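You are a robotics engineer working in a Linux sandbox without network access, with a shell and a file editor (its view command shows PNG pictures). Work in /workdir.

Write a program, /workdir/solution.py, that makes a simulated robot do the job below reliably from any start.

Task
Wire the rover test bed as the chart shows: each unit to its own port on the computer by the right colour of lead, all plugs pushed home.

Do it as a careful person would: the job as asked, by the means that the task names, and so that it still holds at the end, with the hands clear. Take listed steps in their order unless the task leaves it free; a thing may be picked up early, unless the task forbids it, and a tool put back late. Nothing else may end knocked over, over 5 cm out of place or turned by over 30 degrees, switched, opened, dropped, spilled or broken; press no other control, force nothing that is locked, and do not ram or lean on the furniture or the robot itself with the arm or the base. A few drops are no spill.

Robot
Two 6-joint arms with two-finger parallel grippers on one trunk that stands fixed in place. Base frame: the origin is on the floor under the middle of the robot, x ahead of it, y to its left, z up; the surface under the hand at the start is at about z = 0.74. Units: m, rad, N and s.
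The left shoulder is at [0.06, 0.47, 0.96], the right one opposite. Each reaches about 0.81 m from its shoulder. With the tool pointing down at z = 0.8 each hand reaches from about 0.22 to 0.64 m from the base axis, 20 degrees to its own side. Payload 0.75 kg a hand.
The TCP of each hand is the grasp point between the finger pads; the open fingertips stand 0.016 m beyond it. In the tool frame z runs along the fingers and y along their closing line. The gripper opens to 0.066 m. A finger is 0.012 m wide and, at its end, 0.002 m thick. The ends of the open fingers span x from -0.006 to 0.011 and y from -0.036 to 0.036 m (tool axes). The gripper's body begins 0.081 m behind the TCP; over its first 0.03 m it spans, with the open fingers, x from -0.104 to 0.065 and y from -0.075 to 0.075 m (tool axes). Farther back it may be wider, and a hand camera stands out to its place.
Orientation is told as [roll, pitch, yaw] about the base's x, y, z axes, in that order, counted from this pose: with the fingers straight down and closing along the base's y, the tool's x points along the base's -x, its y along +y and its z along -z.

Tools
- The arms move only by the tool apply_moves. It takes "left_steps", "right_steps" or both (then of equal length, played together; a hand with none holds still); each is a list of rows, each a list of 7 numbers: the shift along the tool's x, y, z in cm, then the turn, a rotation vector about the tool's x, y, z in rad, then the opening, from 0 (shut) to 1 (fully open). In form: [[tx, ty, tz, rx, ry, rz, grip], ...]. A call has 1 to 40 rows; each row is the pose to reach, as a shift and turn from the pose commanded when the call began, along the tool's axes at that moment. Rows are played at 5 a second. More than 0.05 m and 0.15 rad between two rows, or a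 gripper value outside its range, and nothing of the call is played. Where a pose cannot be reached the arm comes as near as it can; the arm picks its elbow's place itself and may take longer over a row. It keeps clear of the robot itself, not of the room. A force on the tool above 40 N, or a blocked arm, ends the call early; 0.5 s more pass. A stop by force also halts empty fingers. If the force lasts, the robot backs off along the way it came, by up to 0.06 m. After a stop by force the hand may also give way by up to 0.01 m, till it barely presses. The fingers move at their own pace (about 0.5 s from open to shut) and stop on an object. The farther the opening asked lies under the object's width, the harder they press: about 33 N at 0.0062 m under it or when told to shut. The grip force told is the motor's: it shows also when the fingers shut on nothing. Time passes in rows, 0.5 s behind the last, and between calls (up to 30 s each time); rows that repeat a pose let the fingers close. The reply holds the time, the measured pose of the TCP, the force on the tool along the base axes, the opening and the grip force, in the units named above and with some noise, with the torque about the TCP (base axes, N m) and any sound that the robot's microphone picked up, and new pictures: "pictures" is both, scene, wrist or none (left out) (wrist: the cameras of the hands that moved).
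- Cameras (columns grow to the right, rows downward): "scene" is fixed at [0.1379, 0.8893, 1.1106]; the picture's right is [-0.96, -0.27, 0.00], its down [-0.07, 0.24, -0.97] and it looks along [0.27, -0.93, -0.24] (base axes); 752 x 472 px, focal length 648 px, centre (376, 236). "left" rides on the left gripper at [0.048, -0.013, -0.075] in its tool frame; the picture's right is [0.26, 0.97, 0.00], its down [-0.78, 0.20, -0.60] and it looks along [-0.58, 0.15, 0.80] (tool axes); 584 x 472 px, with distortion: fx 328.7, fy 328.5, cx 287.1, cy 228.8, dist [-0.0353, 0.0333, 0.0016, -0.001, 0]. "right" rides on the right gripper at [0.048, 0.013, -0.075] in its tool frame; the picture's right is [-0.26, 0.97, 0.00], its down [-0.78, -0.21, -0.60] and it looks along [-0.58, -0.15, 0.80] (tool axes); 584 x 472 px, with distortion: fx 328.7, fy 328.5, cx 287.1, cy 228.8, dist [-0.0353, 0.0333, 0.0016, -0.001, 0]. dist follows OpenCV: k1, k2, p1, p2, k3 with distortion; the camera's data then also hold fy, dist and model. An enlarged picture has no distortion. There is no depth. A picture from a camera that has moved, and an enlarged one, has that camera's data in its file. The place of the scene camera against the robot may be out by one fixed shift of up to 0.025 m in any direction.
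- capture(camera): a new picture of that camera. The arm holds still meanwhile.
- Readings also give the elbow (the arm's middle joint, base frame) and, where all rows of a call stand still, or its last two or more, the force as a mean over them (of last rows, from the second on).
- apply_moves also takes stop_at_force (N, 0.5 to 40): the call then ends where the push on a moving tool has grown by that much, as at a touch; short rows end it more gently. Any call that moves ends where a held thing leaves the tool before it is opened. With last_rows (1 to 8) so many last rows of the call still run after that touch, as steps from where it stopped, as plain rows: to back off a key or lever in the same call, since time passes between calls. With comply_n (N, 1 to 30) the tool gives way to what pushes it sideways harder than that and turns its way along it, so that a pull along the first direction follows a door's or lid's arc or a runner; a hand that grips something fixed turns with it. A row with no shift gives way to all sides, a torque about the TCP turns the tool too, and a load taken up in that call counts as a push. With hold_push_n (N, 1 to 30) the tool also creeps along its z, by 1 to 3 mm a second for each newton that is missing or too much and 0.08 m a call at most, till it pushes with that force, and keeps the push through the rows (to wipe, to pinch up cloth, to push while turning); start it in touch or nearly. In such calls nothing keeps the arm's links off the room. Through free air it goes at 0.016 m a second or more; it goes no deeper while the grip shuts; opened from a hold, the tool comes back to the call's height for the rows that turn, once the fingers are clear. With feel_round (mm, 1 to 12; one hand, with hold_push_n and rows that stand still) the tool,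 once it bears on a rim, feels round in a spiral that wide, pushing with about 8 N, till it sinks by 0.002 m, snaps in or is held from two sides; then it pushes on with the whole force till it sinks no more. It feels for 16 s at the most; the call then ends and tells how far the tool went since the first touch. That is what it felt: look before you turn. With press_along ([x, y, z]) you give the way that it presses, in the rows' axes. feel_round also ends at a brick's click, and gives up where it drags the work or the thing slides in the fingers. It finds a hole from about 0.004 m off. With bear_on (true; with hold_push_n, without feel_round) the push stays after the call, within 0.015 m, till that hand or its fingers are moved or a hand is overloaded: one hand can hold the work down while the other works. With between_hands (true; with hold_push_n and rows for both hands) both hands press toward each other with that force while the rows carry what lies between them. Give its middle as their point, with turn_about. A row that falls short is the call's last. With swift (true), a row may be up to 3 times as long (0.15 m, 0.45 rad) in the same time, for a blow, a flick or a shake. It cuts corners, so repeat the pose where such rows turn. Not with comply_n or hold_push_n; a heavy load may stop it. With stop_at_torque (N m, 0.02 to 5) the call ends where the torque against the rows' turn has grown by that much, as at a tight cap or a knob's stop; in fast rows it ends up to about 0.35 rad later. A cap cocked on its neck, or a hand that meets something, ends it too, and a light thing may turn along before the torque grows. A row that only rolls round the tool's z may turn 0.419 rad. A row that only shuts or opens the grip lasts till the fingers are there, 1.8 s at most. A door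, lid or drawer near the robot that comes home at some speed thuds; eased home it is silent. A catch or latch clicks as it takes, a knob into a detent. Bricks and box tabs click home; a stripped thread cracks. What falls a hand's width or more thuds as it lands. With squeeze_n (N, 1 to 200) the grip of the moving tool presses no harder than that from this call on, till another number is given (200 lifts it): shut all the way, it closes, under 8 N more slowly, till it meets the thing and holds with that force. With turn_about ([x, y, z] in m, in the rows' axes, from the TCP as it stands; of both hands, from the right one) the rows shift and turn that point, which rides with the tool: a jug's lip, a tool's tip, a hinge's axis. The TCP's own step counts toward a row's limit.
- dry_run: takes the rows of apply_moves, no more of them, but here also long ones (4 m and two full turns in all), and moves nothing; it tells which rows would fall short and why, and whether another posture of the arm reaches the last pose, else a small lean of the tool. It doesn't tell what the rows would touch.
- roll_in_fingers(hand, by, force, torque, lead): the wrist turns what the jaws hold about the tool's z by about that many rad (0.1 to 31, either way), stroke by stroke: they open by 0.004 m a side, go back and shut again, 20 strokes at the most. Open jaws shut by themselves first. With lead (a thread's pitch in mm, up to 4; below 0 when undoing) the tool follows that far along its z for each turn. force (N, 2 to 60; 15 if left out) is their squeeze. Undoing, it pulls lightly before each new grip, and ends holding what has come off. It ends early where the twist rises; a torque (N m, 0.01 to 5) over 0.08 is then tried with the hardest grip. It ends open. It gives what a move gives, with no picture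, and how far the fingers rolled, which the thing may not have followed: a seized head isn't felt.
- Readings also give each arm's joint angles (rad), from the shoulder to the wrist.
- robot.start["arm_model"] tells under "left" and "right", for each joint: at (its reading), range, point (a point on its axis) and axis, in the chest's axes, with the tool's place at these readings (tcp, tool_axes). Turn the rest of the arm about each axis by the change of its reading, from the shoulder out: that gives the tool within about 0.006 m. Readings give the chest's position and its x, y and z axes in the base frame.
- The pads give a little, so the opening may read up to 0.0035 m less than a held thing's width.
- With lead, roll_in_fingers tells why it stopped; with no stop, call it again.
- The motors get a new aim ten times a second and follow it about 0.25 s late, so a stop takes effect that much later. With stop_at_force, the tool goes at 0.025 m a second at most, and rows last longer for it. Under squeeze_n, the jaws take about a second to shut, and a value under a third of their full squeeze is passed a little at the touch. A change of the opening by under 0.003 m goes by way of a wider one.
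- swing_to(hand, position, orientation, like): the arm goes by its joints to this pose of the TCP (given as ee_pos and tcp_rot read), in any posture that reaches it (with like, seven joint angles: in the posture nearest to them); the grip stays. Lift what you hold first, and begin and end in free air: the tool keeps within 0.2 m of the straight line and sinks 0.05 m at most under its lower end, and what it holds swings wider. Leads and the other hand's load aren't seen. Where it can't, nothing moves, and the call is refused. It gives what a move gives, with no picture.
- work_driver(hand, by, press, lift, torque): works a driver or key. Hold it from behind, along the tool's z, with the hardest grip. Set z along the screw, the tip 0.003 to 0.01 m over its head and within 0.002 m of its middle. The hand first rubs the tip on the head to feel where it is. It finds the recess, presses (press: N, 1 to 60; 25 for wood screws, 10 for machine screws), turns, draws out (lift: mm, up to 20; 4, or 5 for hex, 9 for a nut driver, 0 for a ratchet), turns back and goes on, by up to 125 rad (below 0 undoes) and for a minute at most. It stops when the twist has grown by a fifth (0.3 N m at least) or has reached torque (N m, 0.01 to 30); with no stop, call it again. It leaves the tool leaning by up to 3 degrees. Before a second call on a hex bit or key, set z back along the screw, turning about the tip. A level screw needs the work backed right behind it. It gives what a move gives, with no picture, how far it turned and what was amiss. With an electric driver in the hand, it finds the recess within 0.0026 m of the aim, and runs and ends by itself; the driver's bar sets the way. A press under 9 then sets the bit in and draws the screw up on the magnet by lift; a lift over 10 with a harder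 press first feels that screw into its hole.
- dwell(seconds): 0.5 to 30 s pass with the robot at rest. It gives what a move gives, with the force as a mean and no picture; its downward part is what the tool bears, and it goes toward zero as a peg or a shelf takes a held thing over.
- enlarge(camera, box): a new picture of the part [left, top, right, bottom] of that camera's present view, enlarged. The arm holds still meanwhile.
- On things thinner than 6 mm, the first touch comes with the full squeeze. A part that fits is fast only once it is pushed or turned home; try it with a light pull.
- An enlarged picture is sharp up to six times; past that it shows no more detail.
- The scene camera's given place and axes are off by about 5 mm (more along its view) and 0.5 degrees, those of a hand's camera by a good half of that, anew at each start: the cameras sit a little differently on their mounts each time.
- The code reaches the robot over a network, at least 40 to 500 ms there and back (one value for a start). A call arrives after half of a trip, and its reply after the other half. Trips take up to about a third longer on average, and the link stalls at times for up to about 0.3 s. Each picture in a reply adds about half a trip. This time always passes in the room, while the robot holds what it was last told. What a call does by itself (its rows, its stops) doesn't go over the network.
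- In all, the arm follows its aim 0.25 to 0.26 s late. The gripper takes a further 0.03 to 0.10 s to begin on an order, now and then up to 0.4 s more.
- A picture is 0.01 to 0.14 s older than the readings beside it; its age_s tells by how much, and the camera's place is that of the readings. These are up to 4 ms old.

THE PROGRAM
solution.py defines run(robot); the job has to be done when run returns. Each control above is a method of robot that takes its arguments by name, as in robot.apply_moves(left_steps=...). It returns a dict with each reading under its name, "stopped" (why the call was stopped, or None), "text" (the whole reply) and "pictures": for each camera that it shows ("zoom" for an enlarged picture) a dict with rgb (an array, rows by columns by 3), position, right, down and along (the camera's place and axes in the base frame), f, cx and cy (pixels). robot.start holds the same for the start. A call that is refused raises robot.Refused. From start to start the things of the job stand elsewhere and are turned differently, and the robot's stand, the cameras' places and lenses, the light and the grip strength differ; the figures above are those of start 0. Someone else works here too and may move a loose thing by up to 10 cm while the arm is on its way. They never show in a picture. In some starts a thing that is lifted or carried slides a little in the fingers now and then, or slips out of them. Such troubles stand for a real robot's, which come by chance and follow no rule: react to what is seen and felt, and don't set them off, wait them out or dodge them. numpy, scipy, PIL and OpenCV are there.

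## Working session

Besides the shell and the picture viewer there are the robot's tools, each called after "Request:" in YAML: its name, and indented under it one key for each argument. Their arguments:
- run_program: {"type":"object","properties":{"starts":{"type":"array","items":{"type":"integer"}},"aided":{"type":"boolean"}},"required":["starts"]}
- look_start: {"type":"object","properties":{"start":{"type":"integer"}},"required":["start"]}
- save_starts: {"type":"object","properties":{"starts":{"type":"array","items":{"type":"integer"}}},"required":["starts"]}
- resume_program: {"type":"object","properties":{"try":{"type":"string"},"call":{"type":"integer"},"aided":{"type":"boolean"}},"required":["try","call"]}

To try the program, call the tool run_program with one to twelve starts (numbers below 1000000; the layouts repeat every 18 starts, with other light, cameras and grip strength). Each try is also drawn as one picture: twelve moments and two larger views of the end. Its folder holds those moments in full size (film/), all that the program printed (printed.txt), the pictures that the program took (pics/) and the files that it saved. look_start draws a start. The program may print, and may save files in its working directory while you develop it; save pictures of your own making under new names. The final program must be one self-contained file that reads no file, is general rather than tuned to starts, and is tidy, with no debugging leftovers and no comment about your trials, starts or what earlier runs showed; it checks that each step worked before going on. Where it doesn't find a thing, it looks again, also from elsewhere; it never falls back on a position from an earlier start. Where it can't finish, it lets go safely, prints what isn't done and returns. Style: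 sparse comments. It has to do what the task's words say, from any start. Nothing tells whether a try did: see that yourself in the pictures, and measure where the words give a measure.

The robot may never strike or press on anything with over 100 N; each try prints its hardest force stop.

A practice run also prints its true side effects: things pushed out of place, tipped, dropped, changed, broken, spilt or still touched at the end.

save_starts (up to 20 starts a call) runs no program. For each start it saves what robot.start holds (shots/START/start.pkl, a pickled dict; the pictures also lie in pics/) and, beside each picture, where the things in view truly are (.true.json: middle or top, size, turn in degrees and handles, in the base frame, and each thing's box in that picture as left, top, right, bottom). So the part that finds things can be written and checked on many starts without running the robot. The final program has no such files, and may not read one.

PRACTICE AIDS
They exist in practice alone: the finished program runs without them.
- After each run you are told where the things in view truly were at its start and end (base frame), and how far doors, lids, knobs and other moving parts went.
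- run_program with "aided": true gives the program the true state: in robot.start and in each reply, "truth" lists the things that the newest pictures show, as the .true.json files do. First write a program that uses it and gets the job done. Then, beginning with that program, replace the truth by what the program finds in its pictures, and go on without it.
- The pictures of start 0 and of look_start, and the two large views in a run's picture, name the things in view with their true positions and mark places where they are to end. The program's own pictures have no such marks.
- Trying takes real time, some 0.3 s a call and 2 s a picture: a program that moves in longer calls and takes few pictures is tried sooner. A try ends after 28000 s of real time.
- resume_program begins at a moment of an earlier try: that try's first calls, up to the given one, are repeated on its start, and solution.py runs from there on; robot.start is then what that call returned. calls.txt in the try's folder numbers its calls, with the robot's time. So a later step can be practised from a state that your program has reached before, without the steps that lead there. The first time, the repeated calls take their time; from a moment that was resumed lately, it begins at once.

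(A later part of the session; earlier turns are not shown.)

Request:
run_program:
  starts: [1,3,4,5,6,7,12,14,15,16,17]
  aided: true

```text
start 1: the program crashed; ended at 37 s after 25 calls; force stops 0; side effects: none; picture: runs/039_start1/film.png
truly, at the start (base frame, m): blue lead middle [0.299, -0.107, 0.744]; blue plug middle [0.361, -0.003, 0.747], turned -61.0 degrees; blue plug middle [0.421, -0.119, 0.747], turned -65.0 degrees; red lead middle [0.305, 0.34, 0.743]; red plug middle [0.425, 0.344, 0.747], turned -121.0 degrees; red plug middle [0.358, 0.233, 0.747], turned -121.0 degrees; green lead middle [0.334, -0.118, 0.743]; green plug middle [0.441, -0.055, 0.747], turned -92.0 degrees; green plug middle [0.425, -0.187, 0.747], turned -88.0 degrees; yellow lead middle [0.334, 0.144, 0.743]; yellow plug middle [0.425, 0.23, 0.747], turned -83.0 degrees; yellow plug middle [0.44, 0.1, 0.747], turned -83.0 degrees
truly, at the end (base frame, m): blue lead middle [0.299, -0.107, 0.744]; blue plug middle [0.361, -0.003, 0.747], turned -61.0 degrees; blue plug middle [0.421, -0.119, 0.747], turned -65.0 degrees; red lead middle [0.305, 0.34, 0.743]; red plug middle [0.425, 0.344, 0.747], turned -121.0 degrees; red plug middle [0.358, 0.233, 0.747], turned -121.0 degrees; green lead middle [0.334, -0.118, 0.743]; green plug middle [0.441, -0.055, 0.747], turned -92.0 degrees; green plug middle [0.425, -0.187, 0.747], turned -88.0 degrees; yellow lead middle [0.334, 0.144, 0.743]; yellow plug middle [0.425, 0.23, 0.747], turned -83.0 degrees; yellow plug middle [0.44, 0.1, 0.747], turned -83.0 degrees
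Traceback (most recent call last):
  File "solution.py", line 1954, in run
    job.prepare(); job.note_layers(); job.survey(); job.search()
                   ~~~~~~~~~~~~~~~^^
  File "solution.py", line 1219, in note_layers
    self.stand(arm, *spot)
    ~~~~~~~~~~^^^^^^^^^^^^
  File "solution.py", line 1118, in stand
    arm.travel(target, pace=40)
    ~~~~~~~~~~^^^^^^^^^^^^^^^^^
  File "solution.py", line 672, in travel
    path = self.route([T for T in stops if self.joints_for(T, self.q) is not None] + [target], pace)
  File "solution.py", line 649, in route
    raise Trouble("a pose is out of reach")
<run_path>.Trouble: a pose is out of reach

start 3: the program crashed; ended at 41 s after 24 calls; force stops 0; side effects: none; picture: runs/039_start3/film.png
truly, at the start (base frame, m): blue lead middle [0.357, 0.023, 0.743]; blue plug middle [0.455, 0.093, 0.747], turned -87.0 degrees; blue plug middle [0.462, -0.037, 0.747], turned -87.0 degrees; red lead middle [0.266, 0.374, 0.743]; red plug middle [0.344, 0.47, 0.747], turned -64.0 degrees; red plug middle [0.368, 0.365, 0.747], turned -57.0 degrees; green lead middle [0.25, -0.004, 0.742]; green plug middle [0.361, 0.04, 0.747], turned -102.0 degrees; green plug middle [0.335, -0.087, 0.747], turned -101.0 degrees; yellow lead middle [0.348, 0.252, 0.743]; yellow plug middle [0.461, 0.302, 0.747], turned -92.0 degrees; yellow plug middle [0.434, 0.179, 0.747], turned -96.0 degrees
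truly, at the end (base frame, m): blue lead middle [0.357, 0.023, 0.743]; blue plug middle [0.455, 0.093, 0.747], turned -87.0 degrees; blue plug middle [0.462, -0.037, 0.747], turned -87.0 degrees; red lead middle [0.266, 0.374, 0.743]; red plug middle [0.344, 0.47, 0.747], turned -64.0 degrees; red plug middle [0.368, 0.365, 0.747], turned -57.0 degrees; green lead middle [0.25, -0.004, 0.742]; green plug middle [0.361, 0.04, 0.747], turned -102.0 degrees; green plug middle [0.335, -0.087, 0.747], turned -101.0 degrees; yellow lead middle [0.348, 0.252, 0.743]; yellow plug middle [0.461, 0.302, 0.747], turned -92.0 degrees; yellow plug middle [0.434, 0.179, 0.747], turned -96.0 degrees
Traceback (most recent call last):
  File "solution.py", line 1954, in run
    job.prepare(); job.note_layers(); job.survey(); job.search()
                   ~~~~~~~~~~~~~~~^^
  File "solution.py", line 1219, in note_layers
    self.stand(arm, *spot)
    ~~~~~~~~~~^^^^^^^^^^^^
  File "solution.py", line 1118, in stand
    arm.travel(target, pace=40)
    ~~~~~~~~~~^^^^^^^^^^^^^^^^^
  File "solution.py", line 672, in travel
    path = self.route([T for T in stops if self.joints_for(T, self.q) is not None] + [target], pace)
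  File "solution.py", line 649, in route
    raise Trouble("a pose is out of reach")
<run_path>.Trouble: a pose is out of reach

start 4: the program crashed; ended at 48 s after 25 calls; force stops 0; side effects: none; picture: runs/039_start4/film.png
truly, at the start (base frame, m): blue lead middle [0.381, 0.017, 0.743]; blue plug middle [0.487, 0.074, 0.747], turned -94.0 degrees; blue plug middle [0.478, -0.056, 0.747], turned -94.0 degrees; red lead middle [0.345, 0.218, 0.743]; red plug middle [0.432, 0.299, 0.747], turned -80.0 degrees; red plug middle [0.455, 0.171, 0.747], turned -80.0 degrees; green lead middle [0.284, -0.148, 0.743]; green plug middle [0.325, -0.036, 0.747], turned -53.0 degrees; green plug middle [0.403, -0.141, 0.747], turned -53.0 degrees; yellow lead middle [0.277, 0.157, 0.744]; yellow plug middle [0.377, 0.224, 0.747], turned -89.0 degrees; yellow plug middle [0.378, 0.094, 0.747], turned -89.0 degrees
truly, at the end (base frame, m): blue lead middle [0.381, 0.017, 0.743]; blue plug middle [0.487, 0.074, 0.747], turned -94.0 degrees; blue plug middle [0.478, -0.056, 0.747], turned -94.0 degrees; red lead middle [0.345, 0.218, 0.743]; red plug middle [0.432, 0.299, 0.747], turned -80.0 degrees; red plug middle [0.455, 0.171, 0.747], turned -80.0 degrees; green lead middle [0.284, -0.148, 0.743]; green plug middle [0.325, -0.036, 0.747], turned -53.0 degrees; green plug middle [0.403, -0.141, 0.747], turned -53.0 degrees; yellow lead middle [0.277, 0.157, 0.744]; yellow plug middle [0.377, 0.224, 0.747], turned -89.0 degrees; yellow plug middle [0.378, 0.094, 0.747], turned -89.0 degrees
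Traceback (most recent call last):
  File "solution.py", line 1954, in run
    job.prepare(); job.note_layers(); job.survey(); job.search()
                   ~~~~~~~~~~~~~~~^^
  File "solution.py", line 1219, in note_layers
    self.stand(arm, *spot)
    ~~~~~~~~~~^^^^^^^^^^^^
  File "solution.py", line 1118, in stand
    arm.travel(target, pace=40)
    ~~~~~~~~~~^^^^^^^^^^^^^^^^^
  File "solution.py", line 672, in travel
    path = self.route([T for T in stops if self.joints_for(T, self.q) is not None] + [target], pace)
  File "solution.py", line 649, in route
    raise Trouble("a pose is out of reach")
<run_path>.Trouble: a pose is out of reach

start 5: the program crashed; ended at 43 s after 25 calls; force stops 0; side effects: none; picture: runs/039_start5/film.png
truly, at the start (base frame, m): blue lead middle [0.329, -0.165, 0.744]; blue plug middle [0.402, -0.068, 0.747], turned -70.0 degrees; blue plug middle [0.447, -0.19, 0.747], turned -69.0 degrees; red lead middle [0.28, 0.11, 0.743]; red plug middle [0.357, 0.202, 0.747], turned -73.0 degrees; red plug middle [0.395, 0.078, 0.747], turned -73.0 degrees; green lead middle [0.375, -0.314, 0.743]; green plug middle [0.469, -0.24, 0.747], turned -85.0 degrees; green plug middle [0.481, -0.37, 0.747], turned -85.0 degrees; yellow lead middle [0.361, -0.063, 0.743]; yellow plug middle [0.448, 0.019, 0.747], turned -80.0 degrees; yellow plug middle [0.471, -0.109, 0.747], turned -80.0 degrees
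truly, at the end (base frame, m): blue lead middle [0.329, -0.165, 0.744]; blue plug middle [0.402, -0.068, 0.747], turned -70.0 degrees; blue plug middle [0.447, -0.19, 0.747], turned -69.0 degrees; red lead middle [0.28, 0.11, 0.743]; red plug middle [0.357, 0.202, 0.747], turned -73.0 degrees; red plug middle [0.395, 0.078, 0.747], turned -73.0 degrees; green lead middle [0.375, -0.314, 0.743]; green plug middle [0.469, -0.24, 0.747], turned -85.0 degrees; green plug middle [0.481, -0.37, 0.747], turned -85.0 degrees; yellow lead middle [0.361, -0.063, 0.743]; yellow plug middle [0.448, 0.019, 0.747], turned -80.0 degrees; yellow plug middle [0.471, -0.109, 0.747], turned -80.0 degrees
Traceback (most recent call last):
  File "solution.py", line 1954, in run
    job.prepare(); job.note_layers(); job.survey(); job.search()
                   ~~~~~~~~~~~~~~~^^
  File "solution.py", line 1219, in note_layers
    self.stand(arm, *spot)
    ~~~~~~~~~~^^^^^^^^^^^^
  File "solution.py", line 1118, in stand
    arm.travel(target, pace=40)
    ~~~~~~~~~~^^^^^^^^^^^^^^^^^
  File "solution.py", line 672, in travel
    path = self.route([T for T in stops if self.joints_for(T, self.q) is not None] + [target], pace)
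  File "solution.py", line 649, in route
    raise Trouble("a pose is out of reach")
<run_path>.Trouble: a pose is out of reach

start 6: the program crashed; ended at 48 s after 26 calls; force stops 0; side effects: none; picture: runs/039_start6/film.png
truly, at the start (base frame, m): blue lead middle [0.331, -0.073, 0.743]; blue plug middle [0.417, 0.011, 0.747], turned -79.0 degrees; blue plug middle [0.445, -0.116, 0.747], turned -78.0 degrees; red lead middle [0.343, 0.216, 0.743]; red plug middle [0.438, 0.289, 0.747], turned -85.0 degrees; red plug middle [0.448, 0.159, 0.747], turned -85.0 degrees; green lead middle [0.296, -0.23, 0.743]; green plug middle [0.408, -0.191, 0.747], turned -104.0 degrees; green plug middle [0.378, -0.317, 0.747], turned -104.0 degrees; yellow lead middle [0.279, -0.037, 0.744]; yellow plug middle [0.333, 0.063, 0.747], turned -64.0 degrees; yellow plug middle [0.4, -0.039, 0.747], turned -62.0 degrees; wiring chart middle [0.736, -0.052, 0.873], turned -80.0 degrees
truly, at the end (base frame, m): blue lead middle [0.331, -0.073, 0.743]; blue plug middle [0.417, 0.011, 0.747], turned -79.0 degrees; blue plug middle [0.445, -0.116, 0.747], turned -78.0 degrees; red lead middle [0.343, 0.216, 0.743]; red plug middle [0.438, 0.289, 0.747], turned -85.0 degrees; red plug middle [0.448, 0.159, 0.747], turned -85.0 degrees; green lead middle [0.296, -0.23, 0.743]; green plug middle [0.408, -0.191, 0.747], turned -104.0 degrees; green plug middle [0.378, -0.317, 0.747], turned -104.0 degrees; yellow lead middle [0.279, -0.037, 0.744]; yellow plug middle [0.333, 0.063, 0.747], turned -64.0 degrees; yellow plug middle [0.4, -0.039, 0.747], turned -62.0 degrees
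Traceback (most recent call last):
  File "solution.py", line 1954, in run
    job.prepare(); job.note_layers(); job.survey(); job.search()
                   ~~~~~~~~~~~~~~~^^
  File "solution.py", line 1219, in note_layers
    self.stand(arm, *spot)
    ~~~~~~~~~~^^^^^^^^^^^^
  File "solution.py", line 1118, in stand
    arm.travel(target, pace=40)
    ~~~~~~~~~~^^^^^^^^^^^^^^^^^
  File "solution.py", line 672, in travel
    path = self.route([T for T in stops if self.joints_for(T, self.q) is not None] + [target], pace)
  File "solution.py", line 649, in route
    raise Trouble("a pose is out of reach")
<run_path>.Trouble: a pose is out of reach

start 7: the program crashed; ended at 51 s after 27 calls; force stops 0; side effects: none; picture: runs/039_start7/film.png
truly, at the start (base frame, m): blue lead middle [0.3, -0.064, 0.744]; blue plug middle [0.338, 0.06, 0.747], turned -48.0 degrees; blue plug middle [0.424, -0.069, 0.747], turned -57.0 degrees; red lead middle [0.364, 0.335, 0.743]; red plug middle [0.408, 0.446, 0.747], turned -54.0 degrees; red plug middle [0.483, 0.34, 0.747], turned -54.0 degrees; green lead middle [0.286, -0.067, 0.743]; green plug middle [0.399, -0.023, 0.747], turned -96.0 degrees; green plug middle [0.372, -0.148, 0.747], turned -101.0 degrees; yellow lead middle [0.346, 0.265, 0.744]; yellow plug middle [0.464, 0.279, 0.747], turned -117.0 degrees; yellow plug middle [0.408, 0.162, 0.747], turned -117.0 degrees
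truly, at the end (base frame, m): blue lead middle [0.3, -0.064, 0.744]; blue plug middle [0.338, 0.06, 0.747], turned -48.0 degrees; blue plug middle [0.424, -0.069, 0.747], turned -57.0 degrees; red lead middle [0.364, 0.335, 0.743]; red plug middle [0.408, 0.446, 0.747], turned -54.0 degrees; red plug middle [0.483, 0.34, 0.747], turned -54.0 degrees; green lead middle [0.286, -0.067, 0.743]; green plug middle [0.399, -0.023, 0.747], turned -96.0 degrees; green plug middle [0.372, -0.148, 0.747], turned -101.0 degrees; yellow lead middle [0.346, 0.265, 0.744]; yellow plug middle [0.464, 0.279, 0.747], turned -117.0 degrees; yellow plug middle [0.408, 0.162, 0.747], turned -117.0 degrees
Traceback (most recent call last):
  File "solution.py", line 1954, in run
    job.prepare(); job.note_layers(); job.survey(); job.search()
                   ~~~~~~~~~~~~~~~^^
  File "solution.py", line 1219, in note_layers
    self.stand(arm, *spot)
    ~~~~~~~~~~^^^^^^^^^^^^
  File "solution.py", line 1118, in stand
    arm.travel(target, pace=40)
    ~~~~~~~~~~^^^^^^^^^^^^^^^^^
  File "solution.py", line 672, in travel
    path = self.route([T for T in stops if self.joints_for(T, self.q) is not None] + [target], pace)
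  File "solution.py", line 649, in route
    raise Trouble("a pose is out of reach")
<run_path>.Trouble: a pose is out of reach

start 12: the program crashed; ended at 46 s after 25 calls; force stops 0; side effects: none; picture: runs/039_start12/film.png
truly, at the start (base frame, m): blue lead middle [0.286, 0.058, 0.743]; blue plug middle [0.407, 0.052, 0.747], turned -125.0 degrees; blue plug middle [0.332, -0.054, 0.747], turned -125.0 degrees; red lead middle [0.349, 0.38, 0.743]; red plug middle [0.461, 0.422, 0.747], turned -102.0 degrees; red plug middle [0.434, 0.295, 0.747], turned -102.0 degrees; green lead middle [0.343, -0.132, 0.743]; green plug middle [0.459, -0.087, 0.747], turned -105.0 degrees; green plug middle [0.424, -0.213, 0.747], turned -105.0 degrees; yellow lead middle [0.259, 0.174, 0.744]; yellow plug middle [0.35, 0.253, 0.747], turned -80.0 degrees; yellow plug middle [0.368, 0.123, 0.747], turned -84.0 degrees
truly, at the end (base frame, m): blue lead middle [0.286, 0.058, 0.743]; blue plug middle [0.407, 0.052, 0.747], turned -125.0 degrees; blue plug middle [0.332, -0.054, 0.747], turned -125.0 degrees; red lead middle [0.349, 0.38, 0.743]; red plug middle [0.461, 0.422, 0.747], turned -102.0 degrees; red plug middle [0.434, 0.295, 0.747], turned -102.0 degrees; green lead middle [0.343, -0.132, 0.743]; green plug middle [0.459, -0.087, 0.747], turned -105.0 degrees; green plug middle [0.424, -0.213, 0.747], turned -105.0 degrees; yellow lead middle [0.259, 0.174, 0.744]; yellow plug middle [0.35, 0.253, 0.747], turned -80.0 degrees; yellow plug middle [0.368, 0.123, 0.747], turned -84.0 degrees
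Traceback (most recent call last):
  File "solution.py", line 1954, in run
    job.prepare(); job.note_layers(); job.survey(); job.search()
                   ~~~~~~~~~~~~~~~^^
  File "solution.py", line 1219, in note_layers
    self.stand(arm, *spot)
    ~~~~~~~~~~^^^^^^^^^^^^
  File "solution.py", line 1118, in stand
    arm.travel(target, pace=40)
    ~~~~~~~~~~^^^^^^^^^^^^^^^^^
  File "solution.py", line 672, in travel
    path = self.route([T for T in stops if self.joints_for(T, self.q) is not None] + [target], pace)
  File "solution.py", line 649, in route
    raise Trouble("a pose is out of reach")
<run_path>.Trouble: a pose is out of reach

start 14: the program crashed; ended at 43 s after 25 calls; force stops 0; side effects: none; picture: runs/039_start14/film.png
truly, at the start (base frame, m): blue lead middle [0.379, -0.065, 0.744]; blue plug middle [0.463, 0.003, 0.747], turned -76.0 degrees; blue plug middle [0.495, -0.123, 0.747], turned -76.0 degrees; red lead middle [0.311, 0.185, 0.743]; red plug middle [0.357, 0.295, 0.747], turned -55.0 degrees; red plug middle [0.43, 0.188, 0.747], turned -55.0 degrees; green lead middle [0.327, -0.361, 0.743]; green plug middle [0.409, -0.275, 0.747], turned -77.0 degrees; green plug middle [0.439, -0.401, 0.747], turned -77.0 degrees; yellow lead middle [0.296, -0.088, 0.743]; yellow plug middle [0.387, -0.011, 0.747], turned -83.0 degrees; yellow plug middle [0.403, -0.14, 0.747], turned -83.0 degrees
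truly, at the end (base frame, m): blue lead middle [0.379, -0.065, 0.744]; blue plug middle [0.463, 0.003, 0.747], turned -76.0 degrees; blue plug middle [0.495, -0.123, 0.747], turned -76.0 degrees; red lead middle [0.311, 0.185, 0.743]; red plug middle [0.357, 0.295, 0.747], turned -55.0 degrees; red plug middle [0.43, 0.188, 0.747], turned -55.0 degrees; green lead middle [0.327, -0.361, 0.743]; green plug middle [0.409, -0.275, 0.747], turned -77.0 degrees; green plug middle [0.439, -0.401, 0.747], turned -77.0 degrees; yellow lead middle [0.296, -0.088, 0.743]; yellow plug middle [0.387, -0.011, 0.747], turned -83.0 degrees; yellow plug middle [0.403, -0.14, 0.747], turned -83.0 degrees
Traceback (most recent call last):
  File "solution.py", line 1954, in run
    job.prepare(); job.note_layers(); job.survey(); job.search()
                   ~~~~~~~~~~~~~~~^^
  File "solution.py", line 1219, in note_layers
    self.stand(arm, *spot)
    ~~~~~~~~~~^^^^^^^^^^^^
  File "solution.py", line 1118, in stand
    arm.travel(target, pace=40)
    ~~~~~~~~~~^^^^^^^^^^^^^^^^^
  File "solution.py", line 672, in travel
    path = self.route([T for T in stops if self.joints_for(T, self.q) is not None] + [target], pace)
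  File "solution.py", line 649, in route
    raise Trouble("a pose is out of reach")
<run_path>.Trouble: a pose is out of reach

start 15: the program crashed; ended at 48 s after 25 calls; force stops 0; side effects: none; picture: runs/039_start15/film.png
truly, at the start (base frame, m): blue lead middle [0.291, 0.05, 0.744]; blue plug middle [0.407, 0.085, 0.747], turned -106.0 degrees; blue plug middle [0.372, -0.04, 0.747], turned -105.0 degrees; red lead middle [0.404, 0.452, 0.743]; red plug middle [0.502, 0.521, 0.747], turned -88.0 degrees; red plug middle [0.506, 0.391, 0.747], turned -88.0 degrees; green lead middle [0.261, -0.057, 0.743]; green plug middle [0.349, 0.024, 0.747], turned -81.0 degrees; green plug middle [0.371, -0.105, 0.747], turned -81.0 degrees; yellow lead middle [0.348, 0.322, 0.743]; yellow plug middle [0.467, 0.331, 0.747], turned -119.0 degrees; yellow plug middle [0.404, 0.217, 0.747], turned -119.0 degrees
truly, at the end (base frame, m): blue lead middle [0.291, 0.05, 0.744]; blue plug middle [0.407, 0.085, 0.747], turned -106.0 degrees; blue plug middle [0.372, -0.04, 0.747], turned -105.0 degrees; red lead middle [0.404, 0.452, 0.743]; red plug middle [0.502, 0.521, 0.747], turned -88.0 degrees; red plug middle [0.506, 0.391, 0.747], turned -88.0 degrees; green lead middle [0.261, -0.057, 0.743]; green plug middle [0.349, 0.024, 0.747], turned -81.0 degrees; green plug middle [0.371, -0.105, 0.747], turned -81.0 degrees; yellow lead middle [0.348, 0.322, 0.743]; yellow plug middle [0.467, 0.331, 0.747], turned -119.0 degrees; yellow plug middle [0.404, 0.217, 0.747], turned -119.0 degrees
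Traceback (most recent call last):
  File "solution.py", line 1954, in run
    job.prepare(); job.note_layers(); job.survey(); job.search()
                   ~~~~~~~~~~~~~~~^^
  File "solution.py", line 1219, in note_layers
    self.stand(arm, *spot)
    ~~~~~~~~~~^^^^^^^^^^^^
  File "solution.py", line 1118, in stand
    arm.travel(target, pace=40)
    ~~~~~~~~~~^^^^^^^^^^^^^^^^^
  File "solution.py", line 672, in travel
    path = self.route([T for T in stops if self.joints_for(T, self.q) is not None] + [target], pace)
  File "solution.py", line 649, in route
    raise Trouble("a pose is out of reach")
<run_path>.Trouble: a pose is out of reach

start 16: the program crashed; ended at 40 s after 28 calls; force stops 0; side effects: none; picture: runs/039_start16/film.png
truly, at the start (base frame, m): blue lead middle [0.364, -0.125, 0.743]; blue plug middle [0.472, -0.07, 0.747], turned -95.0 degrees; blue plug middle [0.459, -0.199, 0.747], turned -95.0 degrees; red lead middle [0.237, 0.111, 0.741]; red plug middle [0.312, 0.206, 0.747], turned -73.0 degrees; red plug middle [0.354, 0.073, 0.749], turned -76.0 degrees; green lead middle [0.342, -0.343, 0.743]; green plug middle [0.433, -0.265, 0.747], turned -83.0 degrees; green plug middle [0.45, -0.394, 0.747], turned -83.0 degrees; yellow lead middle [0.303, 0.004, 0.743]; yellow plug middle [0.419, 0.036, 0.747], turned -109.0 degrees; yellow plug middle [0.377, -0.087, 0.747], turned -107.0 degrees
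truly, at the end (base frame, m): blue lead middle [0.364, -0.125, 0.743]; blue plug middle [0.472, -0.07, 0.747], turned -95.0 degrees; blue plug middle [0.459, -0.199, 0.747], turned -95.0 degrees; red lead middle [0.237, 0.111, 0.741]; red plug middle [0.312, 0.206, 0.747], turned -73.0 degrees; red plug middle [0.354, 0.073, 0.749], turned -76.0 degrees; green lead middle [0.342, -0.343, 0.743]; green plug middle [0.433, -0.265, 0.747], turned -83.0 degrees; green plug middle [0.45, -0.394, 0.747], turned -83.0 degrees; yellow lead middle [0.303, 0.004, 0.743]; yellow plug middle [0.419, 0.036, 0.747], turned -109.0 degrees; yellow plug middle [0.377, -0.087, 0.747], turned -107.0 degrees
Traceback (most recent call last):
  File "solution.py", line 1954, in run
    job.prepare(); job.note_layers(); job.survey(); job.search()
                   ~~~~~~~~~~~~~~~^^
  File "solution.py", line 1219, in note_layers
    self.stand(arm, *spot)
    ~~~~~~~~~~^^^^^^^^^^^^
  File "solution.py", line 1118, in stand
    arm.travel(target, pace=40)
    ~~~~~~~~~~^^^^^^^^^^^^^^^^^
  File "solution.py", line 672, in travel
    path = self.route([T for T in stops if self.joints_for(T, self.q) is not None] + [target], pace)
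  File "solution.py", line 649, in route
    raise Trouble("a pose is out of reach")
<run_path>.Trouble: a pose is out of reach

start 17: the program crashed; ended at 48 s after 24 calls; force stops 0; side effects: none; picture: runs/039_start17/film.png
truly, at the start (base frame, m): blue lead middle [0.32, -0.132, 0.743]; blue plug middle [0.412, -0.054, 0.747], turned -82.0 degrees; blue plug middle [0.431, -0.183, 0.747], turned -82.0 degrees; red lead middle [0.388, 0.199, 0.743]; red plug middle [0.506, 0.211, 0.747], turned -117.0 degrees; red plug middle [0.448, 0.095, 0.747], turned -118.0 degrees; green lead middle [0.381, -0.29, 0.743]; green plug middle [0.5, -0.3, 0.747], turned -128.0 degrees; green plug middle [0.421, -0.402, 0.747], turned -128.0 degrees; yellow lead middle [0.319, 0.096, 0.744]; yellow plug middle [0.413, 0.171, 0.747], turned -84.0 degrees; yellow plug middle [0.425, 0.041, 0.747], turned -85.0 degrees
truly, at the end (base frame, m): blue lead middle [0.32, -0.132, 0.743]; blue plug middle [0.412, -0.054, 0.747], turned -82.0 degrees; blue plug middle [0.431, -0.183, 0.747], turned -82.0 degrees; red lead middle [0.388, 0.199, 0.743]; red plug middle [0.506, 0.211, 0.747], turned -117.0 degrees; red plug middle [0.448, 0.095, 0.747], turned -118.0 degrees; green lead middle [0.381, -0.29, 0.743]; green plug middle [0.5, -0.3, 0.747], turned -128.0 degrees; green plug middle [0.421, -0.402, 0.747], turned -128.0 degrees; yellow lead middle [0.319, 0.096, 0.744]; yellow plug middle [0.413, 0.171, 0.747], turned -84.0 degrees; yellow plug middle [0.425, 0.041, 0.747], turned -85.0 degrees
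Traceback (most recent call last):
  File "solution.py", line 1954, in run
    job.prepare(); job.note_layers(); job.survey(); job.search()
                   ~~~~~~~~~~~~~~~^^
  File "solution.py", line 1219, in note_layers
    self.stand(arm, *spot)
    ~~~~~~~~~~^^^^^^^^^^^^
  File "solution.py", line 1118, in stand
    arm.travel(target, pace=40)
    ~~~~~~~~~~^^^^^^^^^^^^^^^^^
  File "solution.py", line 672, in travel
    path = self.route([T for T in stops if self.joints_for(T, self.q) is not None] + [target], pace)
  File "solution.py", line 649, in route
    raise Trouble("a pose is out of reach")
<run_path>.Trouble: a pose is out of reach
```

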